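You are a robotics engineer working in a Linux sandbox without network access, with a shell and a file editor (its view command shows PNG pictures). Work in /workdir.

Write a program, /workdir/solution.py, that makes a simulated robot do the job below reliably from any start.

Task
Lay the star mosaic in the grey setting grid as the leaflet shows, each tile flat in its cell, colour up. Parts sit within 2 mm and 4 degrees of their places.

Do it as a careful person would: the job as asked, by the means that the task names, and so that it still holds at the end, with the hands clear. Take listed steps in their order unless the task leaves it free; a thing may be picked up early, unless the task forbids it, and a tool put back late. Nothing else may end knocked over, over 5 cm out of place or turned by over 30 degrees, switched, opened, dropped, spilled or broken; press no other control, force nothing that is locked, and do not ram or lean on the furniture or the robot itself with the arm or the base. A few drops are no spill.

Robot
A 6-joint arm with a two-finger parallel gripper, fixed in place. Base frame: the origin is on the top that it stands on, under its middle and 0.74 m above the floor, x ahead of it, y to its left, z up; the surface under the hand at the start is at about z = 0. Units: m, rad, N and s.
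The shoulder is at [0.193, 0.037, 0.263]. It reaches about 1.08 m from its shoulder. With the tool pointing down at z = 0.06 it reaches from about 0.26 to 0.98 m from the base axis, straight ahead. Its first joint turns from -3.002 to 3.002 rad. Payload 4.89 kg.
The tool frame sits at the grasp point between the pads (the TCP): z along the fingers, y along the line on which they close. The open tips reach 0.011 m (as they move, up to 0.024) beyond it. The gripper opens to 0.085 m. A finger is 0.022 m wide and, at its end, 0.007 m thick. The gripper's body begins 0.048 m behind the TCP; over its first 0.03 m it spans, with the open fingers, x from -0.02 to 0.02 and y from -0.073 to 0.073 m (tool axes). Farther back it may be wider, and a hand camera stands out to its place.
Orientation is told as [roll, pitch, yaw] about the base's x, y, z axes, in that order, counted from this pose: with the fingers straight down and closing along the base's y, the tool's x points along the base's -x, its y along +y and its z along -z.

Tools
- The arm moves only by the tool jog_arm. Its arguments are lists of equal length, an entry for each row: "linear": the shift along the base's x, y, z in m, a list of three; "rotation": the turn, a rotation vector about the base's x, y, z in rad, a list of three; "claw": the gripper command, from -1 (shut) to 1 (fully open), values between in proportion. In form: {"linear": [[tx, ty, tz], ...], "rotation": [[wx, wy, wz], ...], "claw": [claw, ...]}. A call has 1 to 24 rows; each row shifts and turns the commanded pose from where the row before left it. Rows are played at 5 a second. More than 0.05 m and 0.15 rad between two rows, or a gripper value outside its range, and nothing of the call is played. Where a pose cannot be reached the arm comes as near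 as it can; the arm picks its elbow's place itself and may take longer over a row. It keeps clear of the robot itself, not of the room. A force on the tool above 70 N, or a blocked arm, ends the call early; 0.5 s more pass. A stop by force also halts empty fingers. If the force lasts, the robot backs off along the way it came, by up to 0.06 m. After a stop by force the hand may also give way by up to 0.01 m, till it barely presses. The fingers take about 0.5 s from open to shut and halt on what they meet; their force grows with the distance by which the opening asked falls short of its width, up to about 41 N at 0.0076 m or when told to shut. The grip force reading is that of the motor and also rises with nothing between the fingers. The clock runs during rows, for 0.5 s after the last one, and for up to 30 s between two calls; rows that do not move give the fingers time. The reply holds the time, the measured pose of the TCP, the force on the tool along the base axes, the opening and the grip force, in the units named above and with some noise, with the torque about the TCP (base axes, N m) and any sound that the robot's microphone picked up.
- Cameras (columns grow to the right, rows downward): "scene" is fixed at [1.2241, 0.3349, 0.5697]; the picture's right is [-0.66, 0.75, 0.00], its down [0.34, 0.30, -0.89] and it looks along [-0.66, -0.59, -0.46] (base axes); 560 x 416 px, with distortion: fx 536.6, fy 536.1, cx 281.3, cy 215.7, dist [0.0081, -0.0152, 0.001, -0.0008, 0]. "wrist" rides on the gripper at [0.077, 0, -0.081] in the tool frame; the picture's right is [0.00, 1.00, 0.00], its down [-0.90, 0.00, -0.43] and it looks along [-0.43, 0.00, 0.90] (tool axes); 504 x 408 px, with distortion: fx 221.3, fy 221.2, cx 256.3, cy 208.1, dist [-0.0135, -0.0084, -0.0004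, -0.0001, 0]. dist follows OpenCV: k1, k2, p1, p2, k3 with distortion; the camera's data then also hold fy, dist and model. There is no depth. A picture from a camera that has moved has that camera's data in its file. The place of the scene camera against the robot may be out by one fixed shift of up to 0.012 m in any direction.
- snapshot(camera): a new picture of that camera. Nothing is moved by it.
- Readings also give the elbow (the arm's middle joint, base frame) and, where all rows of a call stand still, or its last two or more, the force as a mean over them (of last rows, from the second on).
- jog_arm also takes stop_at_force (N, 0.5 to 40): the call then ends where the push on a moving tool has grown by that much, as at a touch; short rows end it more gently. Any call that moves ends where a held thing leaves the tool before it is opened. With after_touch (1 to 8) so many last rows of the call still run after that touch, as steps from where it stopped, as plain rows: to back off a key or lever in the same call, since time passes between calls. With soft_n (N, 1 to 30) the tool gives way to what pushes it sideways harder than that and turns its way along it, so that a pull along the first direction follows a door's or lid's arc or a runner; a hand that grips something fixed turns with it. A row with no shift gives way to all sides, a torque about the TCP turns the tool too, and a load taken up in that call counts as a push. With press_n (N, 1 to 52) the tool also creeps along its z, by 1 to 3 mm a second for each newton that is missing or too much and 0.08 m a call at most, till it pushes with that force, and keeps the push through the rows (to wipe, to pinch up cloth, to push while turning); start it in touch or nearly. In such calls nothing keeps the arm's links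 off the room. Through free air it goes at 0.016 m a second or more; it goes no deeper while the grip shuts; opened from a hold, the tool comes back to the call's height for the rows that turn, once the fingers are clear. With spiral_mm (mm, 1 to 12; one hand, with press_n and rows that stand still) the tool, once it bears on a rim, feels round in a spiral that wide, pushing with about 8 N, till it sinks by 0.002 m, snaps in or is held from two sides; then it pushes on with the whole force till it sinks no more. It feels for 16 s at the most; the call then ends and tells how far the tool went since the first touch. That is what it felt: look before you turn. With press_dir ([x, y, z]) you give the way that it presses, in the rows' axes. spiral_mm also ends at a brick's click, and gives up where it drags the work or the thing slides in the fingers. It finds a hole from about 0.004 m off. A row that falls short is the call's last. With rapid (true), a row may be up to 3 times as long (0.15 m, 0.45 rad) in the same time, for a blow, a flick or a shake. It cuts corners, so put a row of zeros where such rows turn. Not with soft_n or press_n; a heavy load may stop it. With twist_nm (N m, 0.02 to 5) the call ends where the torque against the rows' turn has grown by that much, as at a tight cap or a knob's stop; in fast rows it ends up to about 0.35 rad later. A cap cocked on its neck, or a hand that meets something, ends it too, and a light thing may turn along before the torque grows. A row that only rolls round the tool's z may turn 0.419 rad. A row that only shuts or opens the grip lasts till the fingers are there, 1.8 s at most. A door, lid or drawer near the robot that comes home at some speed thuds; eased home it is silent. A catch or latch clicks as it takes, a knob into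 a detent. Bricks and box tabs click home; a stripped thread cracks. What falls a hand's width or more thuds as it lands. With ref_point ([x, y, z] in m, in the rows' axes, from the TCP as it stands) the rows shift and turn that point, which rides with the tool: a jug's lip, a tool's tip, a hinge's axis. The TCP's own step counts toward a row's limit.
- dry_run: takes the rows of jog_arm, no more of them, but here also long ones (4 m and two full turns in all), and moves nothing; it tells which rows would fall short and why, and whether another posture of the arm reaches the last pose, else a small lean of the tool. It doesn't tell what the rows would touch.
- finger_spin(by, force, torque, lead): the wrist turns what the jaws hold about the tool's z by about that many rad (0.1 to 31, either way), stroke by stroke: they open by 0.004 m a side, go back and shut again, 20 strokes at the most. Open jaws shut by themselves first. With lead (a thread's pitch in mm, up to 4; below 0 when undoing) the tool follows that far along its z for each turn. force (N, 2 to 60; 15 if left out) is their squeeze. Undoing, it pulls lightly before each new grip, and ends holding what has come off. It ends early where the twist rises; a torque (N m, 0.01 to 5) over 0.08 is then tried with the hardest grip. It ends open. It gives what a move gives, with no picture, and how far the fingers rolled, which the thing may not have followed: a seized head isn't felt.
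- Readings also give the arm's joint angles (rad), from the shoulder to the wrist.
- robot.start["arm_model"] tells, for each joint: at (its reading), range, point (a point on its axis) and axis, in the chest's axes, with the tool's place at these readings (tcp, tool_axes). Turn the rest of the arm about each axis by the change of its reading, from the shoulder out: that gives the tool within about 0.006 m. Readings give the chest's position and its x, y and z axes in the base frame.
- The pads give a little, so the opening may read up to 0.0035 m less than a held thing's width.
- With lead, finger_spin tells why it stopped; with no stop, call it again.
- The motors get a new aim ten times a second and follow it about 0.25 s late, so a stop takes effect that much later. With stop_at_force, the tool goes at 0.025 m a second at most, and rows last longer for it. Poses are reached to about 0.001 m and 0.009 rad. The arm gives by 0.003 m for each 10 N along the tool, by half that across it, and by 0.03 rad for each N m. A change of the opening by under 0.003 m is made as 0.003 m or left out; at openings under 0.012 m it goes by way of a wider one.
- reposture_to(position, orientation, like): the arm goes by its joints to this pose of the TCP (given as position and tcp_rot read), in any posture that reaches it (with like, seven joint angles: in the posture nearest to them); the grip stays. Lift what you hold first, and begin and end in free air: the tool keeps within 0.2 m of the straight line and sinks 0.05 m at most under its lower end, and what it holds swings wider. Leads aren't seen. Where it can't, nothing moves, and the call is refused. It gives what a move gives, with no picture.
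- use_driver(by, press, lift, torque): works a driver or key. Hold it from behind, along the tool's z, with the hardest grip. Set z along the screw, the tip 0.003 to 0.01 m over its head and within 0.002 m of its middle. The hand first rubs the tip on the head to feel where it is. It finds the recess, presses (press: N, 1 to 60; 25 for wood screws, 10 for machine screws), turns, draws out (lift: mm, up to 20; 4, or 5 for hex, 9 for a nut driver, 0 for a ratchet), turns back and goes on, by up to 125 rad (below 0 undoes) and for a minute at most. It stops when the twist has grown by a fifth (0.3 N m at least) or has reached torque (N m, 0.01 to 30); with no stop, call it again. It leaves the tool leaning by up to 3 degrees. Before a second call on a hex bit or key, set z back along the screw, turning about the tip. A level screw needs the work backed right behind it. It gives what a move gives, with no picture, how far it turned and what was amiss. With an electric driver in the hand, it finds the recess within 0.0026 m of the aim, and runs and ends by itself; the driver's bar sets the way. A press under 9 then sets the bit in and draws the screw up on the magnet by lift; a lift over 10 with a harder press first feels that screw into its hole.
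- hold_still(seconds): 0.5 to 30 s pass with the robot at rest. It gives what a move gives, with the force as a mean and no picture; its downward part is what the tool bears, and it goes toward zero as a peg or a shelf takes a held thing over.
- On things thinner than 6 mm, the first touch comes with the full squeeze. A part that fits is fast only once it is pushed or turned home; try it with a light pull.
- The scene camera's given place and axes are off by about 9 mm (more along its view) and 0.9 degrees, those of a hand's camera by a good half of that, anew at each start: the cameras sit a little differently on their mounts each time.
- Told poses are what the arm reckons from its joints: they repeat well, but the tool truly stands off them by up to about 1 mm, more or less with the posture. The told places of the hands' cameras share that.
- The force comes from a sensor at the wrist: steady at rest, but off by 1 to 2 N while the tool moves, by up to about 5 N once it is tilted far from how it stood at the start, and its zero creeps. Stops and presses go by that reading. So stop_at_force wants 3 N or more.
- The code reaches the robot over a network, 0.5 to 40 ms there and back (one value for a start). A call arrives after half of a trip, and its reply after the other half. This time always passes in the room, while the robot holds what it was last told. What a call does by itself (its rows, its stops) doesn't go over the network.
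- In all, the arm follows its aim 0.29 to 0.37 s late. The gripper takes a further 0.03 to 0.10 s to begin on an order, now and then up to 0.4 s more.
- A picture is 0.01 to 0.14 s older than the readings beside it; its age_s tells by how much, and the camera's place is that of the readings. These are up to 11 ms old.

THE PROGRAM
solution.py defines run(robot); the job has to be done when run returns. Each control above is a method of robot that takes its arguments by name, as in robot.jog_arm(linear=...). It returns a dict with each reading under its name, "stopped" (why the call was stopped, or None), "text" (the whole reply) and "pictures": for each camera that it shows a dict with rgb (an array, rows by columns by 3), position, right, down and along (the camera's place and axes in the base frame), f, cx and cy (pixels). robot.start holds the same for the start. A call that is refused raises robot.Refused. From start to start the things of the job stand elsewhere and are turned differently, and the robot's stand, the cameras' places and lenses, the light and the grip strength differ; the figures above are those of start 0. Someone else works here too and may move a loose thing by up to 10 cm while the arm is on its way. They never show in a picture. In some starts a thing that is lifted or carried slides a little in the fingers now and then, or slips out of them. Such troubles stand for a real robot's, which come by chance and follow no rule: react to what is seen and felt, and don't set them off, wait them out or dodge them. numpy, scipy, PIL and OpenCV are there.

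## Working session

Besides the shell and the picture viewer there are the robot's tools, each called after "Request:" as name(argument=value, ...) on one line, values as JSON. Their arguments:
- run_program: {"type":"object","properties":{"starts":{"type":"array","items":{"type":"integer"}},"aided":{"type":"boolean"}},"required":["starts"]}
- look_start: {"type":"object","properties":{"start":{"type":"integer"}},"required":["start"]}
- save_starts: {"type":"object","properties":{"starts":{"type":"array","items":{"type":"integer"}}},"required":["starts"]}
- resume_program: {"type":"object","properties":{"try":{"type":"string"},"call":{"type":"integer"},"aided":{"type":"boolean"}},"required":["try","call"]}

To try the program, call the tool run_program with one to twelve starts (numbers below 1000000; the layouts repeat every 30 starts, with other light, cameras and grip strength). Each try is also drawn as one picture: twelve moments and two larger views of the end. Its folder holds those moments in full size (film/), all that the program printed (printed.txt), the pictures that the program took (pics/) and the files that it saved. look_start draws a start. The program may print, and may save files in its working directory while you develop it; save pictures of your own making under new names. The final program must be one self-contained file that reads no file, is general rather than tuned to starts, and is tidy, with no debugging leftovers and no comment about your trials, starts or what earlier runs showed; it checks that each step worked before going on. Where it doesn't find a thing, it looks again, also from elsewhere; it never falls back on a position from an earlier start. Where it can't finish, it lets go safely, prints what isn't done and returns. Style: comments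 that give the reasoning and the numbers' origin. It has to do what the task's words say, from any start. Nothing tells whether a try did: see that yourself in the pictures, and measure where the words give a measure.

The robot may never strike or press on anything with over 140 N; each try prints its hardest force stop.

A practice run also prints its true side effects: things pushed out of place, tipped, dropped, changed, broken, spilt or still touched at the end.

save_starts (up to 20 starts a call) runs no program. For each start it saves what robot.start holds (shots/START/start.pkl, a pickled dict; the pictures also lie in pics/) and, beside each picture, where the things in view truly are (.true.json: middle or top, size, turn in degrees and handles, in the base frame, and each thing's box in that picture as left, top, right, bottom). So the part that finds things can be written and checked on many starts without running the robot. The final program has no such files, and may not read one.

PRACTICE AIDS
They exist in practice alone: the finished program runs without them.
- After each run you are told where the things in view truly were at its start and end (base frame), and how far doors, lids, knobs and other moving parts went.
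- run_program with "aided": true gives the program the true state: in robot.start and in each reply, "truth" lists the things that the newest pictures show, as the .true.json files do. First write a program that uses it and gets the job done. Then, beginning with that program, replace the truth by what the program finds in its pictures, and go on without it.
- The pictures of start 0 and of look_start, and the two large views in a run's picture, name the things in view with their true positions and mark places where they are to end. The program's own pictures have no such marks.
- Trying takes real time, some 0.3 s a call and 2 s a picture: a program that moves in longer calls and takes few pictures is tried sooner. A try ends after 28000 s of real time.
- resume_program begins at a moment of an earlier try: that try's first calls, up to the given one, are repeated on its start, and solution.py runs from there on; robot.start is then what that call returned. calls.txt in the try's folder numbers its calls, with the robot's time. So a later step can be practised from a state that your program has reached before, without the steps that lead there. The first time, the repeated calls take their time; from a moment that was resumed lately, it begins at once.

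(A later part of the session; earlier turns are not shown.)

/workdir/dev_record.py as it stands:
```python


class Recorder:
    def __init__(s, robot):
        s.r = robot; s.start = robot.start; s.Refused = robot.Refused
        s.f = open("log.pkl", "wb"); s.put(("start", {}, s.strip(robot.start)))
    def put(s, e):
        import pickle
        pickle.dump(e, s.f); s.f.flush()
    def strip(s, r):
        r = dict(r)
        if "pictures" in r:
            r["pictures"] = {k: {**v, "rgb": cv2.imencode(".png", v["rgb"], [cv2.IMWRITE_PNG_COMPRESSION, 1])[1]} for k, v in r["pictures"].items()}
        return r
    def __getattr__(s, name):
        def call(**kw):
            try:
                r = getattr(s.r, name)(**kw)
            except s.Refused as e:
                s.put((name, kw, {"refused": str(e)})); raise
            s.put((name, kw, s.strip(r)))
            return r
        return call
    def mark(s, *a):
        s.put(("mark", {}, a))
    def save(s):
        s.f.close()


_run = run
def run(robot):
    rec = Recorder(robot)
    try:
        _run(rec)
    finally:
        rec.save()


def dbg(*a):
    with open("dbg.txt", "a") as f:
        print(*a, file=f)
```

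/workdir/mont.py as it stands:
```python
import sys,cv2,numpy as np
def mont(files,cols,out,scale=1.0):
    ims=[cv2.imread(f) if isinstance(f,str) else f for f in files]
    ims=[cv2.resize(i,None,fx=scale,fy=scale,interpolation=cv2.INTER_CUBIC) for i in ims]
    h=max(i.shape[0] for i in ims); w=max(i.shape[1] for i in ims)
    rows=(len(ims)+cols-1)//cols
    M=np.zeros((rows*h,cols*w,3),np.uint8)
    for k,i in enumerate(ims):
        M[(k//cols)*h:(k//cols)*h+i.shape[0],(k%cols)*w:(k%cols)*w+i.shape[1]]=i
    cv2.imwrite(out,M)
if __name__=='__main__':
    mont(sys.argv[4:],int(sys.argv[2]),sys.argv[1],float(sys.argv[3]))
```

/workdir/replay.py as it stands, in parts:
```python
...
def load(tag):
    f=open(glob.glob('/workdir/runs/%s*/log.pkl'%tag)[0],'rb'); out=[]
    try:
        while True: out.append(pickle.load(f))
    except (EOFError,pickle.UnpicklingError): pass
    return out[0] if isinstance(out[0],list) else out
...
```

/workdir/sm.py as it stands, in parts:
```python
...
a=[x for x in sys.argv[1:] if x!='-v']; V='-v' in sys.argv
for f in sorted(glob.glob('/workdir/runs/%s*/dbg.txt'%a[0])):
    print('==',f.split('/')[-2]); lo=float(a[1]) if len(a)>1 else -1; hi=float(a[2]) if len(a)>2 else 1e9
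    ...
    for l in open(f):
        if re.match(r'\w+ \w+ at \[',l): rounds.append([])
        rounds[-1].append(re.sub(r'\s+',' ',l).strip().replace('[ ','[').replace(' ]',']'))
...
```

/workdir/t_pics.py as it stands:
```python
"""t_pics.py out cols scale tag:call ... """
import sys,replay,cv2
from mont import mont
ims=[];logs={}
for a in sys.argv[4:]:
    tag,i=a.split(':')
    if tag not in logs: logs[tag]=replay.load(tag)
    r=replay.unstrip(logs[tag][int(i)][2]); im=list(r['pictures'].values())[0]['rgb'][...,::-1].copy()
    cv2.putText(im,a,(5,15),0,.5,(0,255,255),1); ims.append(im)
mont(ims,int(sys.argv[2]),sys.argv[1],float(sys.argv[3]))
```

View /workdir/v/a.png

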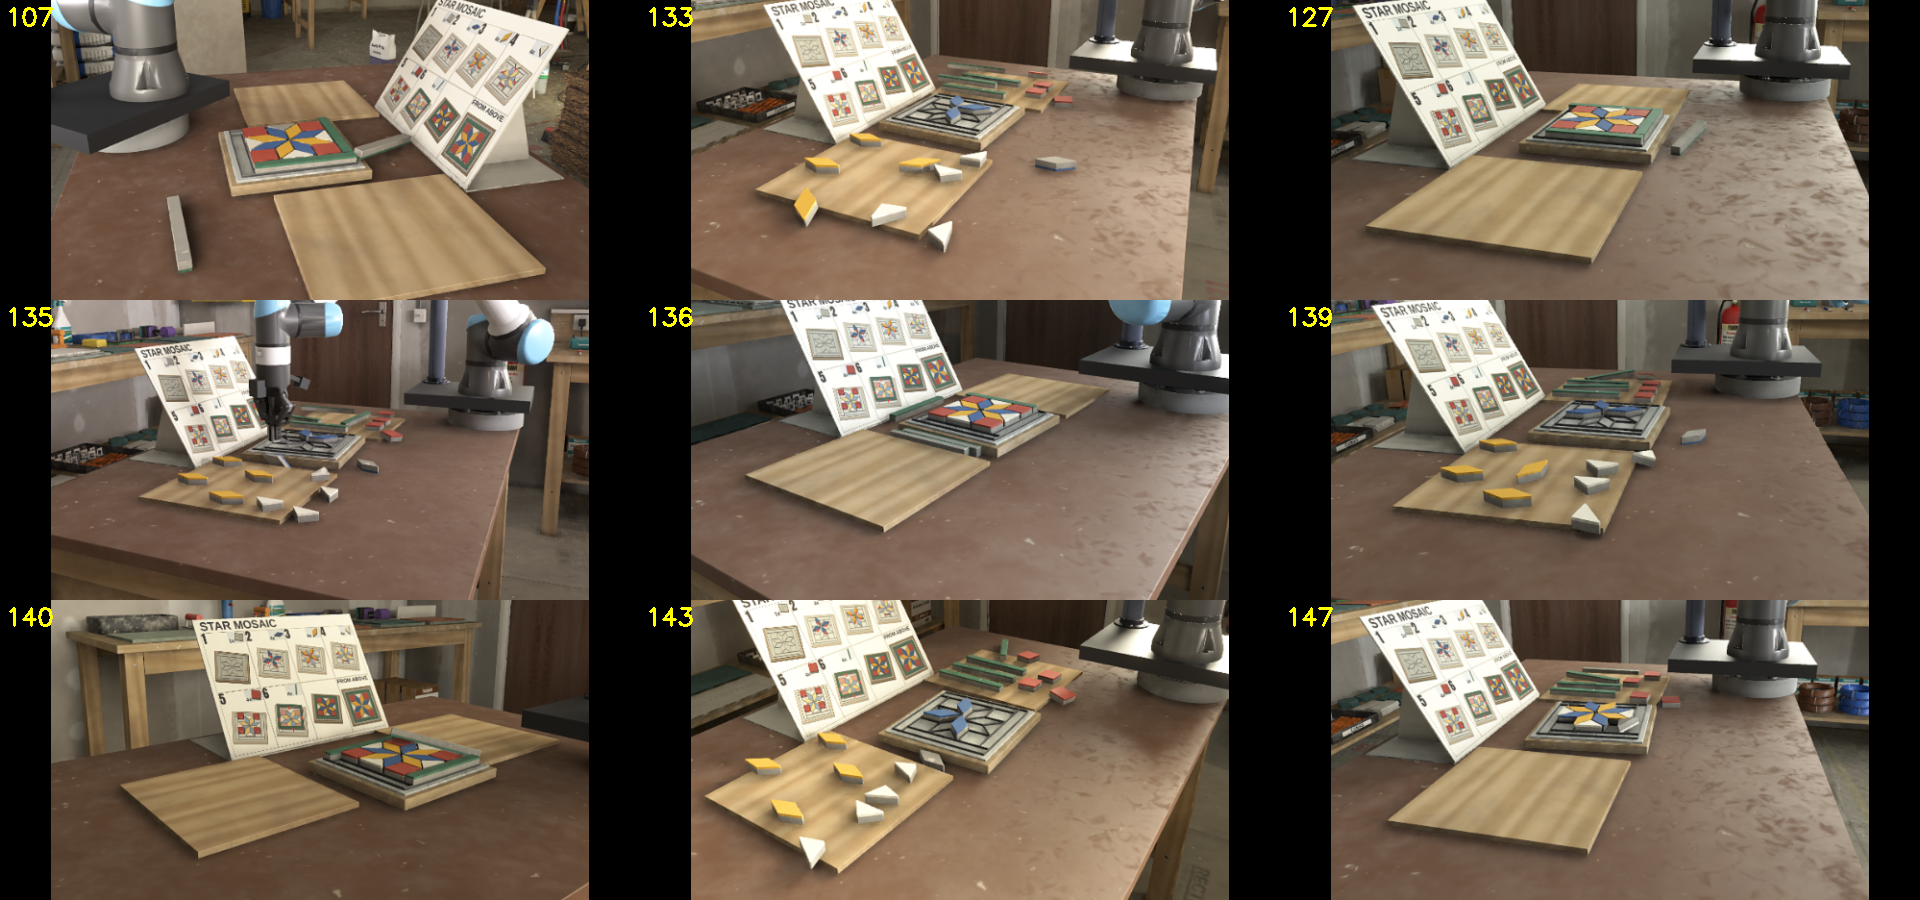

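```bash
cd /workdir && cat > sm2.py <<'EOF'
"""sm2.py tag t0 t1 [width]: rounds, without the noise of failed tries"""
import sys,glob,re
f=glob.glob('/workdir/runs/%s*/dbg.txt'%sys.argv[1])[0]; lo,hi=float(sys.argv[2]),float(sys.argv[3]); W=int(sys.argv[4]) if len(sys.argv)>4 else 400
rounds=[[]]
for l in open(f):
    if re.match(r'\w+ \w+ at \[',l): rounds.append([])
    l=re.sub(r'\s+',' ',l).strip().replace('[ ','[').replace(' ]',']')
    m=re.match(r'body (\S+)',l)
    if l.startswith(('score','held','cell','stop','felt')) or m and float(m[1])<.62 or l.startswith('follow 0.00'): continue
    l=l.replace('the arm did not get through: stopped in row','').replace('the held thing left the tool; the commanded pose is now the measured one','SLIP').replace('TROUBLE ','!').replace(' glaze ','g').replace(' tilt ','/')
    rounds[-1].append(l)
for r in rounds[1:]:
    t=float(re.search(r't=(\d+)',r[0])[1])
    if lo<=t<=hi and not (r[-1].startswith('SEAT') and ' f0 ' in r[0] and len(r)<=4): print(re.sub(r'^(\w)\w+ \w+ at',r'\1','; '.join(r))[:W])
EOF
for s in 133 139 143; do echo == $s; python sm2.py 021_start$s 0 2500 330 | tail -14; done
```

```text
== 133
b [0.692 -0.143 0.009] t=492 f0 0.51; body 0.98/172g0.00; body 0.97/180g0.00; body 0.98/179g0.00; body 0.95/178g0.00; GONE; body 0.95/162g0.05; body 0.79/58g0.01; body 0.78/61g0.01; body 0.67/158g0.14; body 0.93/112g0.24; body 0.87/58g0.00; body 0.83/105g0.04
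b [0.609 0.148 0.022] t=550 f0 0.51; GONE; body 0.92/121g0.22; body 0.76/107g0.01
b [0.107 0.255 0.031] t=628 f0 0.51; GONE; body 0.73/59g0.03; body 0.67/34g0.03; body 0.69/33g0.04
b [0.399 0.404 0.015] t=681 f0 0.20; body 0.86/126g0.00; try 0.25 0.80 0.00 1/46 low 0.7; GONE; body 0.73/45g0.01; body 0.77/99g0.02
b [0.136 0.223 0.017] t=718 f0 0.21; body 0.85/121g0.03; GONE; body 0.66/66g0.04; body 0.68/121g0.00; body 0.68/151g0.00; body 0.73/41g0.01
b [-0.084 0.399 0.017] t=796 f0 0.20; body 0.80/55g0.01; try 0.25 0.78 0.00 1/46 low 0.2; body 0.85/52g0.01; GONE; body 1.00/174g0.00; body 0.86/174g0.22
b [0.688 -0.153 0.004] t=841 f0 0.51; body 1.00/178g0.00; body 0.99/180g0.00; body 0.93/179g0.00; body 0.86/180g0.62; grip 1 cost 5.52 0.0294 38.9 [0.4 0.3 -0.1]/28; park [0.616 -0.185 0.] True -1.2
b [0.622 -0.184 0.021] t=888 f0 1.00; body 0.97/11g0.00; follow 0.03 2/0; body 0.95/180g0.00; follow 0.03 3/0; body 0.96/2g0.00; follow 0.04 3/0; body 0.97/180g0.00; GONE; body 1.00/174g0.37
b [0.625 -0.19 0.004] t=921 f0 0.51; body 1.00/176g0.00; body 0.97/179g0.00; body 0.97/179g0.00; body 0.95/180g0.00; GONE; body 0.98/172g0.77; body 0.86/59g0.09
b [0.634 -0.186 0.008] t=948 f0 0.51; body 0.99/175g0.84; body 0.98/178g0.84; grip 1 cost 5.42 0.0294 32.7 [0.1 0.1 -0.5]/26; park [0.616 -0.135 0.] True -1.3
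b [0.619 -0.13 0.021] t=983 f0 1.00; body 0.95/1g0.00; follow 0.04 2/0; body 0.97/180g0.00; follow 0.02 3/0; body 0.97/0g0.00; follow 0.03 3/0; body 0.97/1g0.00; GONE; body 0.78/111g0.03; body 0.78/114g0.25; body 0.90/109g0.03; body 0.92/110g0.03; body 0.66/47g0.01; body 0.88/25g0.01; body 0.88/139g0.17; body 0.78/22g0.04; body 
b [0.473 0.264 0.019] t=1137 f0 0.51; GONE
b [0.438 0.443 0.016] t=1168 f0 0.11; body 0.82/47g0.01; try 0.25 0.78 0.00 1/44 low 0.6; GONE
b [0.19 1. 0.013] t=1221 f0 0.20; GONE
== 139
b [0.485 -0.147 0.019] t=239 f0 1.00; body 0.92/170g0.00; follow 0.11 2/0; body 0.94/179g0.00; follow 0.09 3/7; body 0.94/178g0.00; follow 0.08 3/0; body 0.94/179g0.00; GONE; body 0.96/178g0.00; body 0.96/158g0.25
b [0.485 -0.136 0.015] t=269 f0 0.51; body 0.96/7g0.00; body 0.94/177g0.00; body 0.94/178g0.00; body 0.93/179g0.00; GONE; body 0.88/156g0.00; body 0.95/55g0.02; body 0.65/133g0.07; body 0.97/167g0.29
b [0.493 -0.14 0.008] t=308 f0 0.51; body 0.95/4g0.00; body 0.94/179g0.00; body 0.93/1g0.00; body 0.93/179g0.00; GONE
b [0.066 0.241 0.015] t=405 f0 0.12; GONE
b [0.462 0.2 0.016] t=468 f0 0.20; GONE; body 0.82/62g0.03; body 0.82/62g0.02
b [0.016 0.24 0.017] t=521 f0 0.24; GONE
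b [0.218 0.407 0.016] t=624 f0 0.22; GONE
b [-0.096 0.482 0.017] t=659 f0 0.26; GONE; body 0.94/160g0.00; body 0.99/175g0.00; body 0.64/60g0.00; body 0.63/120g0.05; body 0.63/64g0.01; body 0.65/112g0.02; body 0.85/155g0.15
b [0.474 -0.158 0.014] t=700 f0 0.51; body 0.97/174g0.00; body 0.91/175g0.00; body 0.89/178g0.00; body 0.91/179g0.00; GONE; body 0.71/118g0.24; body 0.98/170g0.46
b [0.51 -0.136 0.015] t=748 f0 0.51; body 0.97/3g0.00; body 0.94/177g0.00; body 0.90/177g0.00; body 0.89/179g0.50; grip 1 cost 5.52 0.0295 26.2 [0. -0.2 -0.1]/28; !TEST DROP at [0.442 -0.123 0.088]
b [0.442 -0.14 0.02] t=801 f0 1.00; body 0.83/35g0.00; follow 0.08 2/0; body 0.86/2g0.00; follow 0.03 3/0; body 0.89/178g0.00; follow 0.08 3/0; body 0.94/177g0.00; GONE; body 0.86/62g0.01
b [0.521 0.231 0.014] t=862 f0 0.14; GONE; body 0.67/117g0.02; !the arm did not get through: None; body 0.91/137g0.06; body 0.76/88g0.03; body 0.63/68g0.01; body 0.76/57g0.03; body 0.72/57g0.01
b [0.175 0.538 0.017] t=987 f0 0.17; GONE
b [-0.12 0.477 0.015] t=1032 f0 0.14; GONE
== 143
b [0.91 -0.465 0.027] t=160 f0 0.70; try 0.0 1.00 0.96 1/0 low 10.1; follow 0.95 2/0; grip 1 cost 1.63 0.0296 34.1 [0.2 -0.3 -0.4]/24; park [0.676 -0.165 0.] True 1.1
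b [0.676 -0.165 0.017] t=194 f0 1.00; try 0.0 1.00 0.96 1/0 low 2.4; grip up 1 cost 0.00 0.0296 34.5 [-0.2 -0. 0.3]/0; SEAT 0.1; body 0.95/57g0.10
b [0.64 -0.346 0.022] t=229 f0 0.51; body 0.90/152g0.69; body 0.86/155g0.74; drag [-17. 239. 0.]/0 touch 2.5 level 24.9 [-0.1 0.2 2.]; dragged False [-17. 239. -0.] [-0.4 0. -1.3]
b [0.633 -0.106 0.006] t=259 f1 1.00; GONE; body 0.95/39g0.02; body 0.97/165g0.00
b [0.926 -0.273 0.024] t=289 f0 0.37; body 0.69/84g0.02; GONE; body 0.83/41g0.03; body 0.98/112g0.24
b [0.606 0.161 0.021] t=357 f0 0.51; GONE
b [0.109 0.236 0.014] t=440 f0 0.11; GONE; body 0.62/63g0.02; body 0.64/57g0.02; body 0.64/57g0.02
b [0.348 0.365 0.017] t=517 f0 0.23; GONE
b [0.136 0.216 0.018] t=555 f0 0.23; GONE
b [0.26 0.41 0.017] t=643 f0 0.25; GONE
b [-0.061 0.477 0.015] t=675 f0 0.24; GONE; body 0.78/147g0.01; body 0.96/151g0.25
b [0.655 -0.308 0.021] t=715 f0 0.51; body 0.94/164g0.80; body 0.92/159g0.51; drag [-15. 209. 0.]/0 touch 3.2 level 24.9 [-0.7 1.3 2.2]; dragged False [-15. 210. -0.] [-0.7 0. -0.1]
b [0.63 -0.099 0.006] t=740 f1 1.00; body 0.86/170g0.55; body 0.97/9g0.00; body 0.89/178g0.00; GONE; body 0.73/44g0.03; body 0.75/133g0.00; body 0.71/137g0.03; body 0.80/57g0.12
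b [0.205 0.537 0.019] t=900 f0 0.12; GONE
```

```bash
cd /workdir && for s in 107 127 136 140 147 135; do echo == $s; python sm2.py 021_start$s 0 2500 250 | grep -v "f0 0.[0-3]" | grep -v "SEAT -\?0.[0-9]$" | tail -11; done
```

```text
== 107
g [0.416 -0.087 0.013] t=1320 f3 1.00; body 0.94/108g0.62; follow 0.05 1/74; body 0.72/117g0.60; body 0.77/7g0.20; drag [-141. -142. 0.]/0 touch -0.5 level 18.2 [-0.9 0.1 3.6]; dragged True [-51. -51. 1.] [-3.1 0.6 8.8]
g [0.352 -0.141 0.018] t=1349 f4 1.00; body 0.92/98g0.60; follow 0.14 1/72; try 0.0 0.87 0.59 2/8 low 1.6; try 0.25 0.87 0.37 2/16 low 4.1; try 0.0 0.88 0.57 2/8 low 2.2; try 0.25 0.89 0.59 2/9 low 1.6; body 0.87/2g0.25; follow 0.18 2/0; body 0.86/1g
g [0.353 -0.224 0.017] t=1405 f0 1.00; body 1.00/179g0.00; body 0.96/91g0.73; follow 0.23 1/84; try 0.25 0.89 0.60 2/33 low 3.6; !a finger met something beside the green bar
g [0.355 -0.243 0.022] t=1440 f1 1.00; body 0.88/61g0.29; body 0.75/1g0.05; body 0.76/67g0.43; body 0.75/68g0.49; body 0.82/84g0.73; grip 1 cost 4.08 0.016 25.3 [0.4 0.4 0.2]/17; park [0.303 -0.274 0.] True -2.5
g [0.3 -0.278 0.029] t=1481 f0 1.00; body 0.95/87g0.61; follow 0.14 1/83; try 0.25 0.92 0.59 2/38 low 5.0; try 0.25 0.93 0.60 2/38 low 4.9; try 0.25 0.91 0.60 2/38 low 5.0; body 0.99/83g0.76; grip 1 cost 4.05 0.016 23.7 [-0.3 -0.1 -0.3]/8; park [0.35
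g [0.348 -0.227 0.02] t=1543 f0 1.00; body 0.91/90g0.77; follow 0.84 1/88; follow 0.91 2/90; grip 1 cost 4.06 0.016 26.2 [-0.3 0.5 -0.8]/16; park [0.403 -0.224 0.] True -2.3
g [0.399 -0.226 0.029] t=1608 f0 1.00; body 0.95/88g0.65; follow 0.13 1/85; try 0.25 0.91 0.61 2/39 low 5.3; !a finger met something beside the green bar
g [0.392 -0.238 0.024] t=1644 f1 1.00; body 0.96/66g0.36; body 0.79/67g0.21; grip 1 cost 4.27 0.0171 27.8 [0.2 0.3 -0.2]/26; !TEST DROP at [0.348 -0.216 0.092]
g [0.343 -0.241 0.02] t=1668 f0 1.00; body 0.85/81g0.01; body 0.83/180g0.00; body 0.83/97g0.00; follow 0.04 2/0; body 0.82/179g0.00; body 0.92/3g0.00; body 0.92/177g0.00; body 0.86/84g0.00; follow 0.03 3/0; body 0.83/179g0.00; body 0.85/95g0.00; body
g [0.498 0.152 0.014] t=2037 f0 0.51; body 0.89/9g0.00; body 0.81/77g0.00; body 0.90/170g0.00; body 0.87/13g0.00; body 0.89/14g0.00; body 0.88/166g0.00; body 0.74/11g0.00; body 0.85/11g0.00; body 0.80/63g0.00; body 0.80/11g0.00; body 0.76/63g0.02; bo
g [0.066 -0.476 0.057] t=2101 f0 0.51; body 0.62/60g0.01; body 0.64/77g0.01; body 0.64/146g0.10; GONE
== 127
g [0.486 -0.165 0.02] t=1313 f0 1.00; body 0.90/167g0.00; body 0.86/89g0.02; body 0.90/18g0.00; body 0.88/157g0.00; follow 0.05 2/0; body 0.88/77g0.01; body 0.91/178g0.00; body 0.85/174g0.00; body 0.89/175g0.00; follow 0.06 3/9; body 0.94/175g0.00; b
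g [0.356 -0.397 0.016] t=1344 f3 1.00; try 0.0 1.00 0.85 1/9 low -7.5; try 0.25 1.00 0.85 1/9 low -8.0; try 0.0 1.00 0.86 1/8 low -7.1; try 0.25 0.91 0.74 1/44 low 5.7; follow 0.60 2/0; try 0.0 1.00 0.75 2/0 low -0.1; try 0.25 0.95 0.76 2/0 low -0.3;
g [0.356 -0.376 0.016] t=1374 f4 1.00; try 0.0 1.00 0.86 1/6 low -3.4; follow 0.75 2/0; try 0.0 1.00 0.72 2/0 low 10.1; try 0.25 0.92 0.59 2/26 low -5.7; drag [3. 20. 0.]/0 touch -10.2 level 16.0 [0.1 2.5 4.5]; dragged True [1. 15. 2.] [0. 0.3 -0.7]
g [0.356 -0.36 0.026] t=1396 f5 1.00; try 0.0 1.00 0.80 1/7 low -3.8; try 0.25 0.99 0.81 1/8 low -4.2; follow 0.77 2/0; try 0.0 1.00 0.72 2/8 low -3.7; try 0.25 1.00 0.72 2/8 low -3.7; drag [0. 20. 0.]/0 touch -8.8 level 16.1 [-0.6 1.3 3.4]; dragged 
g [0.356 -0.344 0.024] t=1416 f6 1.00; try 0.0 1.00 0.79 1/7 low -4.3; try 0.25 0.93 0.79 1/39 low -4.4; follow 0.69 2/0; try 0.0 1.00 0.69 2/0 low 0.2; try 0.25 0.98 0.66 2/28 low -0.4; drag [2. 240. 0.]/0 touch -0.5 level 15.7 [-0.5 1.2 2.4]; dragg
g [0.357 -0.307 0.016] t=1437 f7 1.00; try 0.0 1.00 0.91 1/0 low 0.4; follow 0.82 2/0; drag [2. 220. 0.]/0 touch -1.3 level 16.1 [-0.1 1.2 4.8]; dragged False [2. 218. 1.] [-1.1 -3.2 5.9]
g [0.359 -0.088 0.017] t=1468 f8 1.00; try 0.0 1.00 0.83 1/0 low -0.1; try 0.25 1.00 0.86 1/0 low -0.2; follow 0.86 2/0; body 0.75/61g0.05; body 0.77/59g0.08; body 0.75/60g0.06; ! 2: the force on the tool passed its limit at 70 N (the readings are fr
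g [0.359 -0.087 0.016] t=1500 f9 1.00; try 0.0 1.00 0.88 1/4 low -0.7; follow 0.84 2/0; body 0.79/104g0.04; body 0.73/59g0.10; grip up 1 cost 0.00 0.0179 16.4 [0.6 -0.1 -0.2]/0; !TEST DROP at [0.486 -0.374 0.084]
g [0.487 -0.374 0.044] t=1550 f0 1.00; try 0.0 0.82 0.89 1/0 low 38.9; follow 0.85 2/10; grip 1 cost 1.18 0.0189 19.8 [-0.8 -0.3 -0.8]/10; park [0.487 -0.17 0.] True 15.7; park [0.412 -0.17 0.] True 16.1
g [0.412 -0.17 0.032] t=1579 f0 1.00; try 0.0 0.90 0.84 1/0 low 15.8; try 0.25 0.90 0.86 1/0 low 15.9; grip up 1 cost 0.00 0.0179 18.5 [-0.5 -0.2 0.4]/0; SEAT 0.1; body 1.00/87g0.03; body 0.99/83g0.04; body 0.95/83g0.02; body 0.92/162g0.00; body 0.99
g [0.46 -0.176 0.008] t=1818 f0 0.51; body 0.97/82g0.01; body 0.93/86g0.02; body 0.96/88g0.00; body 0.99/5g0.00; body 0.91/1g0.00; body 0.91/84g0.02; body 0.92/81g0.02; body 0.87/178g0.00; body 0.97/179g0.00; body 0.96/179g0.00; body 0.90/79g0.01; bo
== 136
g [0.174 -0.564 0.02] t=1335 f0 1.00; try 0.0 0.81 0.80 1/0 low 1.4; try 0.25 0.81 0.81 1/26 low -0.5; follow 0.67 2/7; try 0.0 1.00 0.81 2/9 low -2.3; try 0.25 0.98 0.82 2/0 low -1.0; grip 1 cost 1.73 0.0184 27.4 [-0. 0.3 -0.9]/9; park [0.051 -0.601
g [0.052 -0.601 0.015] t=1371 f0 1.00; try 0.0 1.00 0.76 1/0 low -1.2; try 0.25 1.00 0.76 1/0 low -1.2; grip up 1 cost 0.00 0.018 26.2 [-0.3 -0.3 0.1]/0; !TEST DROP at [0.54 -0.293 0.341]
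g [0.54 -0.293 0.044] t=1396 f0 1.00; follow 0.28 1/0; body 0.92/162g0.00; body 0.95/165g0.00; body 0.94/15g0.00; body 0.90/94g0.88; follow 0.20 1/90; try 0.0 0.85 0.67 2/18 low 0.4; try 0.25 0.87 0.37 2/25 low 6.2; drag [15. -13. 0.]/0 touch -1.7 le
g [0.585 -0.323 0.019] t=1416 f1 1.00; body 0.94/167g0.00; body 0.94/83g0.81; follow 0.82 1/89; follow 0.79 2/90; try 0.0 0.80 0.58 3/22 low 1.0; try 0.25 0.89 0.31 3/30 low 8.9; try 0.0 0.79 0.58 3/22 low 1.0; try 0.25 0.90 0.52 3/23 low 1.2; body 0
g [0.253 -0.376 0.018] t=1465 f0 0.73; try 0.0 0.94 0.91 1/8 low 6.7; follow 0.84 2/0; grip up 1 cost 0.00 0.018 22.1 [0.2 -0.3 0.1]/0; !TEST DROP at [0.542 -0.294 0.076]
g [0.541 -0.294 0.044] t=1495 f0 1.00; follow 0.19 1/0; follow 0.23 2/10; follow 0.28 3/13; follow 0.21 3/0; GONE
g [0.009 -0.407 0.015] t=1520 f0 0.73; try 0.0 0.90 0.80 1/5 low -1.0; try 0.25 0.98 0.79 1/6 low -0.7; follow 0.84 2/5; grip 1 cost 1.97 0.018 27.3 [0. 0.1 0.4]/36; park [0.052 -0.551 0.] True -1.1
g [0.051 -0.552 0.015] t=1555 f0 1.00; try 0.0 1.00 0.82 1/0 low -0.7; try 0.25 0.98 0.82 1/7 low -1.6; grip up -1 cost 0.00 0.018 24.9 [0.1 0.4 -0.]/0; !TEST DROP at [0.451 -0.376 0.223]
g [0.456 -0.38 0.044] t=1600 f0 1.00; follow 0.15 1/2; follow 0.09 2/0; follow 0.14 3/10; follow 0.18 3/0; GONE
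g [0.597 -0.335 0.016] t=1634 f2 1.00; body 0.66/36g0.07; body 0.64/25g0.03; body 0.64/40g0.26; follow 0.34 2/0; follow 0.39 3/8; follow 0.40 3/0; GONE
g [0.433 -0.481 0.016] t=1925 f0 0.81; GONE; body 0.87/89g0.05; body 0.87/90g0.05; body 0.88/86g0.04; body 0.84/100g0.02; body 0.85/105g0.04; body 0.63/118g0.03; body 0.70/24g0.23; body 0.70/63g0.01; body 0.74/146g0.20; body 0.71/97g0.01; body 0.74/5
== 140
w [0.837 -0.292 0.023] t=512 f0 0.83; try 0.0 1.00 0.97 1/0 low 1.1; grip up 1 cost 0.00 0.0279 37.2 [-0.3 0.1 -3.4]/0; !TEST DROP at [0.593 -0.337 0.082]
r [0.076 -0.277 0.017] t=630 f0 0.83; try 0.0 1.00 0.94 1/0 low 9.2; follow 0.92 2/0; grip 1 cost 1.91 0.044 31.9 [-0.2 -0.2 -0.6]/12; park [0.423 -0.095 0.] True 3.0
r [-0.043 -0.361 0.016] t=714 f0 0.68; try 0.0 1.00 0.97 1/13 low -0.5; follow 0.97 2/13; grip 1 cost 2.05 0.0428 37.3 [-0. -0.1 -0.4]/36; park [0.424 -0.095 0.] True 0.6
r [0.348 -0.182 0.044] t=806 f0 1.00; try 0.25 0.86 0.93 1/43 low 9.5; follow 0.91 2/42; grip 1 cost 1.53 0.0428 29.9 [-0.3 -0.3 0.3]/6; park [0.423 -0.096 0.] True 0.0
g [0.02 -0.429 0.018] t=859 f0 0.81; try 0.0 1.00 0.93 1/0 low 8.9; follow 0.94 2/0; grip 1 cost 2.25 0.018 32.5 [0.4 0. -0.3]/25; park [0.374 -0.47 0.] True -1.5
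g [0.202 -0.429 0.016] t=962 f0 0.78; try 0.0 0.97 0.93 1/0 low 8.9; grip up -1 cost 0.00 0.018 32.3 [-0.3 -0.1 0.4]/0; !TEST DROP at [0.31 -0.309 0.085]
g [0.31 -0.309 0.044] t=986 f0 1.00; follow 0.21 1/0; body 0.91/124g0.04; body 0.92/166g0.00; body 0.92/13g0.00; body 0.92/176g0.00; body 0.64/66g0.00; follow 0.23 2/0; body 0.90/146g0.00; body 0.85/134g0.06; body 0.93/174g0.00; body 0.83/177g0.00; b
g [0.141 -0.429 0.018] t=1025 f0 0.78; try 0.0 1.00 0.94 1/0 low 8.4; grip up 1 cost 0.00 0.018 27.1 [0.3 -0.3 -0.2]/0; !TEST DROP at [0.31 -0.309 0.085]
g [0.31 -0.309 0.044] t=1055 f0 1.00; follow 0.18 1/0; body 0.96/162g0.00; body 0.96/176g0.00; body 0.87/90g0.70; follow 0.70 1/89; try 0.25 0.92 0.61 2/28 low 12.7; !a finger met something beside the green bar
g [0.21 -0.359 0.031] t=1074 f1 1.00; body 0.78/64g0.80; body 0.80/40g0.05; body 0.82/3g0.00; body 0.80/140g0.00; body 0.90/90g0.00; follow 0.40 2/31; body 0.89/85g0.86; body 0.84/87g0.05; body 0.84/82g0.23; body 0.84/85g0.07; body 0.72/73g0.57; grip
g [0.357 -0.262 0.044] t=1100 f0 1.00; follow 0.03 1/0; body 0.76/21g0.00; body 0.71/159g0.00; body 0.71/33g0.06; follow 0.04 2/0; follow 0.03 3/0; follow 0.04 3/0; GONE; body 0.79/8g0.00; body 0.82/175g0.00; body 0.81/85g0.00; body 0.84/31g0.10; bod
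== 147
w [0.437 -0.374 0.044] t=1393 f0 1.00; follow 0.48 1/0; try 0.0 0.97 0.94 1/0 low 41.6; follow 0.83 2/6; grip 1 cost 1.11 0.0284 35.6 [-0.1 -0. 0.1]/6; !TEST DROP at [0.423 -0.214 0.08]
w [0.422 -0.213 0.02] t=1420 f0 1.00; try 0.0 1.00 0.97 1/0 low 2.0; follow 0.92 2/0; drag [-4. 50. 0.]/0 touch -0.6 level 16.0 [0.1 0. 3.4]; dragged True [-3. 44. 2.] [0.4 -0.5 0.4]
w [0.43 -0.149 0.017] t=1439 f1 1.00; try 0.0 1.00 0.98 1/0 low -3.3; follow 0.85 2/0; try 0.0 1.00 0.85 2/0 low 1.2; grip up 1 cost 0.00 0.0281 35.5 [-0.2 -0.4 0.1]/0; SEAT -0.2; body 0.70/124g0.45; body 0.85/122g0.31; body 0.85/122g0.09; body 0.80/
w [-0.032 -0.358 0.021] t=1486 f0 0.51; body 0.62/50g0.76; GONE; body 0.86/109g0.45; body 0.83/106g0.50; body 0.83/106g0.52; body 0.65/53g0.01; body 0.68/53g0.01
w [-0.037 -0.353 0.019] t=1538 f0 0.51; body 0.68/127g0.39; body 0.68/126g0.34; GONE
w [-0.033 -0.375 0.034] t=1574 f0 0.51; GONE
w [-0.039 -0.469 0.024] t=1610 f0 0.51; body 0.69/111g0.47; body 0.69/111g0.48; body 0.66/69g0.85; body 0.64/111g0.54; body 0.63/97g0.44; GONE; body 0.63/75g0.19; body 0.63/82g0.16; body 0.65/83g0.10; body 0.67/48g0.32; body 0.78/73g0.03; body 0.62/1
w [0.717 -0.797 0.019] t=1711 f0 0.51; GONE; body 0.76/81g0.01; body 0.75/81g0.03
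w [-0.036 -0.355 0.015] t=1851 f0 0.51; body 0.67/120g0.18; GONE; body 0.72/117g0.63; body 0.76/119g0.54; body 0.77/61g0.02; body 0.79/57g0.16; body 0.77/60g0.04; body 0.79/57g0.18; body 0.78/84g0.01; body 0.72/121g0.08; body 0.65/83g0.02; body 0.64/
w [0.341 -0.274 0.041] t=1988 f0 0.42; GONE
w [0.334 0.158 0.015] t=2104 f0 0.51; try 0.25 0.80 0.42 1/40 low -4.0; try 0.25 0.88 0.50 2/64 low 15.2; GONE; body 0.65/124g0.02; body 0.67/47g0.00; body 0.74/87g0.94; body 0.66/26g0.06
== 135
b [0.635 -0.367 0.016] t=970 f2 1.00; body 0.96/88g0.79; follow 0.55 1/80; try 0.25 0.94 0.45 2/40 low 14.1; body 0.91/81g0.79; drag [2. -20. 0.]/0 touch -1.7 level 29.2 [0.6 0.7 3.]; dragged True [1. -6. 3.] [0.7 -0.1 -1.1]
b [0.635 -0.388 0.017] t=994 f3 1.00; try 0.25 0.84 0.00 0/69 low 19.0; body 0.99/93g0.92; follow 0.52 1/77; try 0.0 0.90 0.37 2/0 low 3.3; try 0.25 0.95 0.35 2/24 low 22.2; body 0.89/89g0.85; drag [2. -20. 0.]/0 touch -0.3 level 29.4 [-0.2 1.2 2.]; 
b [0.634 -0.385 0.015] t=1014 f4 1.00; body 0.99/93g0.89; follow 0.43 1/82; try 0.0 0.91 0.39 2/0 low 5.3; try 0.25 0.94 0.43 2/13 low 12.7; body 0.90/90g0.86; drag [-1. -20. 0.]/0 touch -0.6 level 29.2 [-0.5 0.3 2.9]; dragged False [-1. -21. 3.] [-1
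b [0.633 -0.402 0.015] t=1034 f5 1.00; try 0.25 0.80 0.00 0/67 low 2.9; body 0.89/109g0.70; follow 0.44 1/90; try 0.25 0.88 0.33 2/23 low 2.1; body 0.71/89g0.98; follow 0.34 1/82; body 0.76/88g0.96; drag [-2. 20. 0.]/0 touch -0.4 level 29.4 [0.1 0.3 
b [0.632 -0.374 0.015] t=1055 f6 1.00; body 0.99/88g0.82; follow 0.48 1/89; try 0.0 0.79 0.46 2/27 low -1.0; try 0.25 0.95 0.45 2/31 low 3.6; body 0.93/85g0.81; drag [-1. -20. 0.]/0 touch -1.1 level 29.2 [-0.2 1.4 3.3]; dragged False [-0. -20. 1.] [-
b [0.634 -0.401 0.016] t=1075 f7 1.00; try 0.25 0.83 0.00 0/58 low 7.4; body 0.92/118g0.71; follow 0.55 1/57; try 0.25 0.93 0.39 2/31 low 0.2; body 0.74/90g0.93; follow 0.47 1/67; body 0.76/90g0.92; drag [-2. 20. 0.]/0 touch -0.4 level 29.2 [0. 0.9 2
b [0.633 -0.373 0.015] t=1103 f8 1.00; body 0.86/90g0.84; follow 0.81 1/90; follow 0.72 2/88; try 0.25 0.96 0.34 2/42 low 1.3; body 0.89/92g0.84; drag [2. -20. 0.]/0 touch -0.8 level 29.4 [0.3 0.9 3.]; dragged True [0. -6. 2.] [0.2 1.6 4.1]
b [0.633 -0.385 0.015] t=1131 f9 1.00; body 0.99/93g0.84; follow 0.69 1/85; try 0.0 0.87 0.43 2/18 low 11.0; try 0.25 0.91 0.47 2/12 low 6.8; body 0.89/90g0.93; body 0.64/138g1.72; drag [2. -20. 0.]/0 touch -1.2 level 29.2 [-0.4 0.5 2.8]; dragged Tru
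b [0.635 -0.384 0.016] t=1150 f10 1.00; try 0.25 0.79 0.00 0/62 low 12.5; body 0.99/92g0.83; follow 0.49 1/86; try 0.0 0.88 0.44 2/13 low 10.0; try 0.25 0.93 0.34 2/18 low 14.1; body 0.90/87g0.82; drag [-1. -20. 0.]/0 touch -1.0 level 29.1 [0. 0.8 3.
b [0.634 -0.386 0.016] t=1169 f11 1.00; body 0.99/92g0.84; follow 0.74 1/84; try 0.0 0.87 0.42 2/11 low 10.5; try 0.25 0.91 0.33 2/19 low 17.4; body 0.89/90g0.91; body 0.63/169g1.82; drag [2. -20. 0.]/0 touch -1.1 level 29.2 [0.1 0.3 3.2]; dragged Tr
b [0.635 -0.384 0.016] t=1188 f12 1.00; try 0.25 0.78 0.00 0/61 low 10.8; body 0.98/93g0.86; follow 0.41 2/85; try 0.0 0.89 0.45 2/16 low 8.2; try 0.25 0.94 0.45 2/17 low 10.4; body 0.91/88g0.88; drag [-1. -20. 0.]/0 touch -0.8 level 29.2 [0.3 0.7 2.
```

```bash
cd /workdir && cat > t_snaps.py <<'EOF'
"""t_snaps.py tag t0 n: numbers of the next n snapshots"""
import sys,replay
def snaps(tag,t0,n):
    t=0;out=[]
    for i,(name,kw,r) in enumerate(replay.load(tag)):
        if name!='mark' and 't' in r: t=r['t']
        if name=='snapshot' and t>=t0 and len(out)<n: out.append(i)
    return out
if __name__=='__main__':
    a=sys.argv[1:]
    print(' '.join('%s:%d'%(a[k],i) for k in range(0,len(a),3) for i in snaps(a[k],float(a[k+1]),int(a[k+2]))))
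EOF
python t_pics.py v/a.png 4 0.9 $(python t_snaps.py 021_start140 1101 3 021_start136 1496 3 021_start136 1601 2 021_start147 1989 2 021_start135 971 2)
```

```text
(no output)
```

View /workdir/v/a.png

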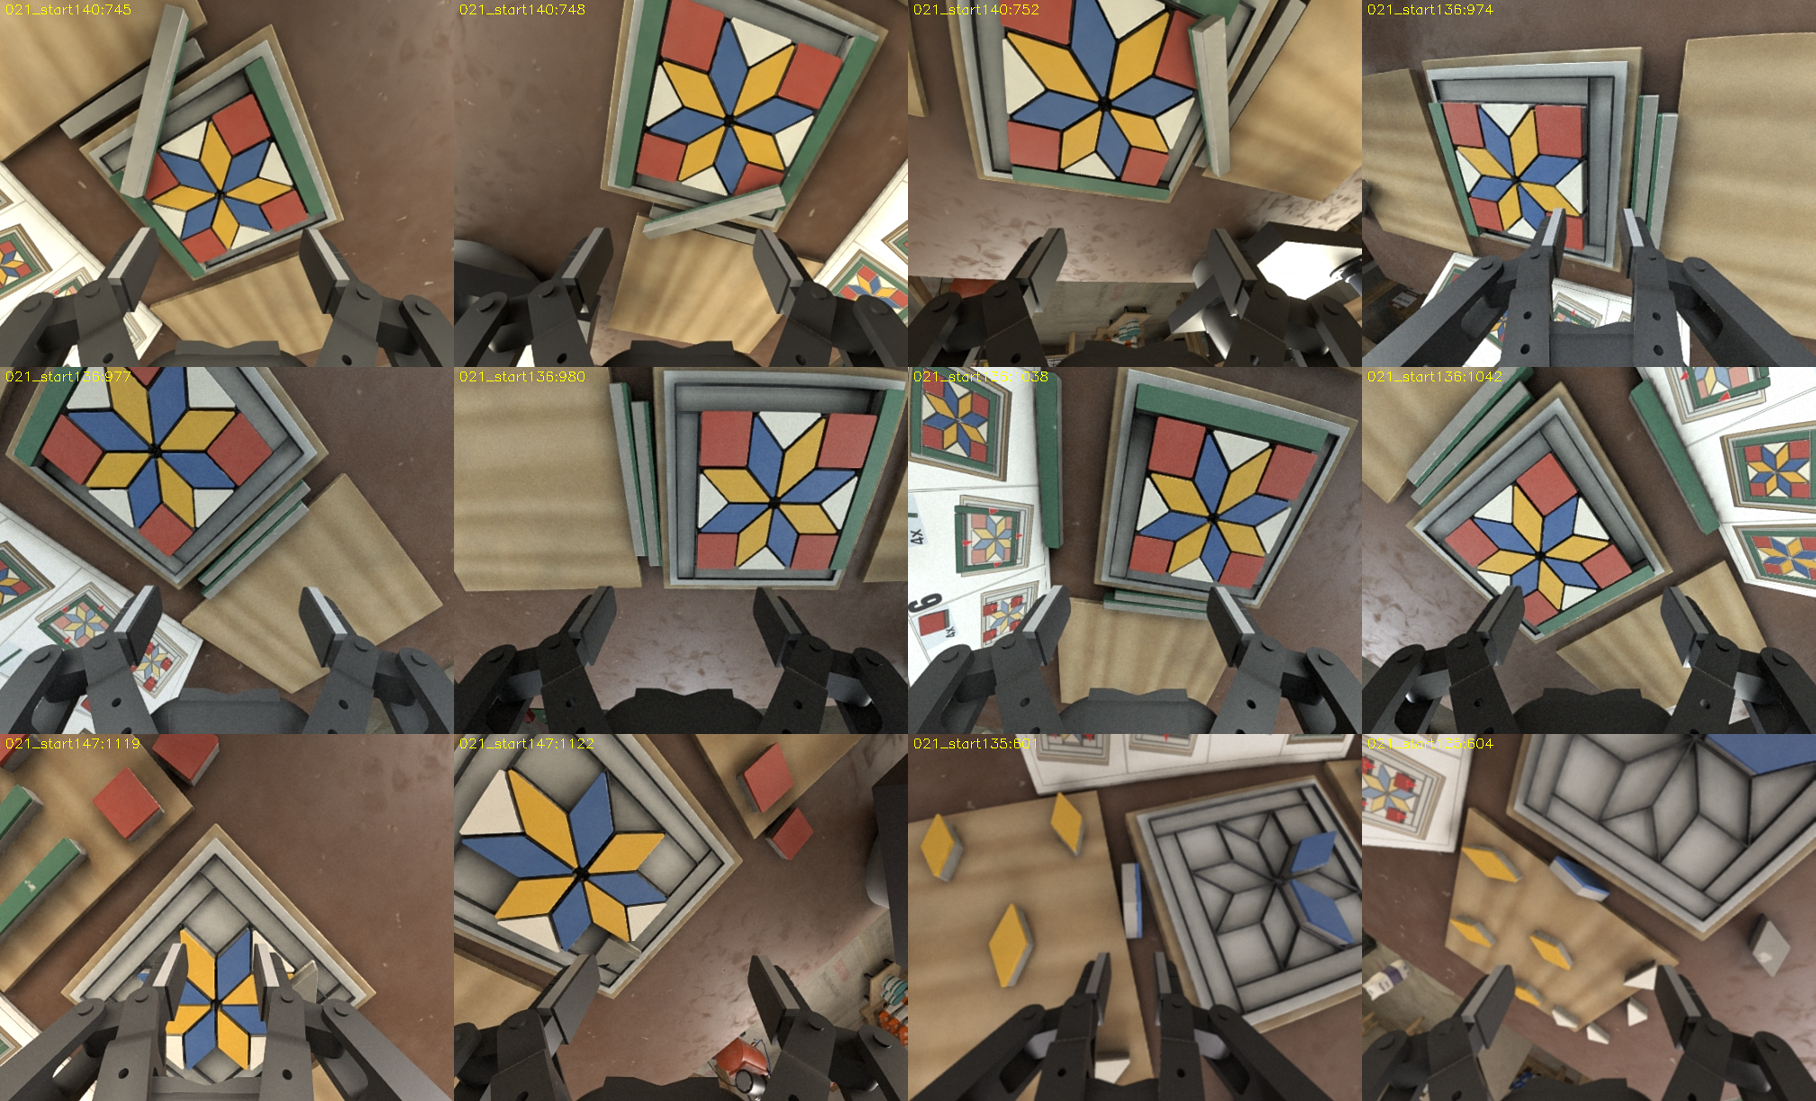

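```bash
cd /workdir; ls; wc -l parts/*.py; cat build.sh; cat exp6.py; ls runs | tail -30
```

```text
build.sh
cal
dev_record.py
ed.py
exp1.py
exp2.py
exp3.py
exp4.py
exp5.py
exp6.py
explore_lib.py
gfit.py
gfit2.py
gfit3.py
grab.py
hook.py
k.py
lib.py
mont.py
parts
parts_017
parts_018
parts_019
parts_020
parts_021
pics
replay.py
runs
shots
sm.py
sm2.py
solution.py
start0
t_board.py
t_body.py
t_calls.py
t_crop.py
t_dry.py
t_edge.py
t_end.py
t_fit.py
t_g.py
t_ghost.py
t_grasp.py
t_land.py
t_land2.py
t_leaf.py
t_new.py
t_new2.py
t_new3.py
t_pics.py
t_rep.py
t_rep2.py
t_room.py
t_snaps.py
t_survey.py
t_tile.py
t_why.py
t_x.py
t_zoom.py
truth.py
v
   251 parts/10_geometry.py
    77 parts/20_kinematics.py
   138 parts/30_view.py
   176 parts/40_grid.py
   299 parts/45_tiles.py
   230 parts/50_arm.py
   139 parts/60_grasps.py
   346 parts/70_scene.py
   545 parts/80_job.py
  2201 total
# build.sh [experiment file]: lib.py = the parts; solution.py = parts + experiment + recorder
cd /workdir; cat parts/[0-9]*.py > lib.py
cat lib.py $1 dev_record.py > solution.py


# ---- practice only: let go of tiles on the way, to test the recovery
_move = Arm.move
def _dropping(self, poses, opening=None, step=0.045):
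    if not hasattr(self, "rng"):
        self.rng = np.random.default_rng(int(self.robot.start["pictures"]["wrist"]["rgb"].sum()))
    if len(self.load) and step == 0.045 and len(poses) > 3 and self.rng.random() < 0.3:
        rows = self.rows([self.aim] + poses, step)
        k = int(self.rng.integers(0, len(rows) - 2))
        if k and self.play(rows[:k], opening):
            raise Trouble(f"the arm did not get through: {self.reading['stopped']}")
        args = self.arguments(rows[k:k + 3])
        args["claw"] = args["claw"][:1] + [min(1.0, args["claw"][0] + 0.4)] * (len(args["claw"]) - 1)
        self.note(self.robot.jog_arm(**args))
        self.aim, self.landings = self.pose, 1
        self.grip(self.asked)
        raise Trouble("TEST DROP at %s" % np.round(self.pose.p, 3))
    _move(self, poses, opening, step)
Arm.move = _dropping
019_start116
019_start61
019_start69
019_start72
019_start74
019_start92
020_start107
020_start111
020_start123
020_start124
020_start125
020_start128
020_start131
020_start133
020_start149
020_start61
020_start72
020_start74
021_start107
021_start127
021_start130
021_start133
021_start135
021_start136
021_start138
021_start139
021_start140
021_start143
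021_start147
021_start149
```

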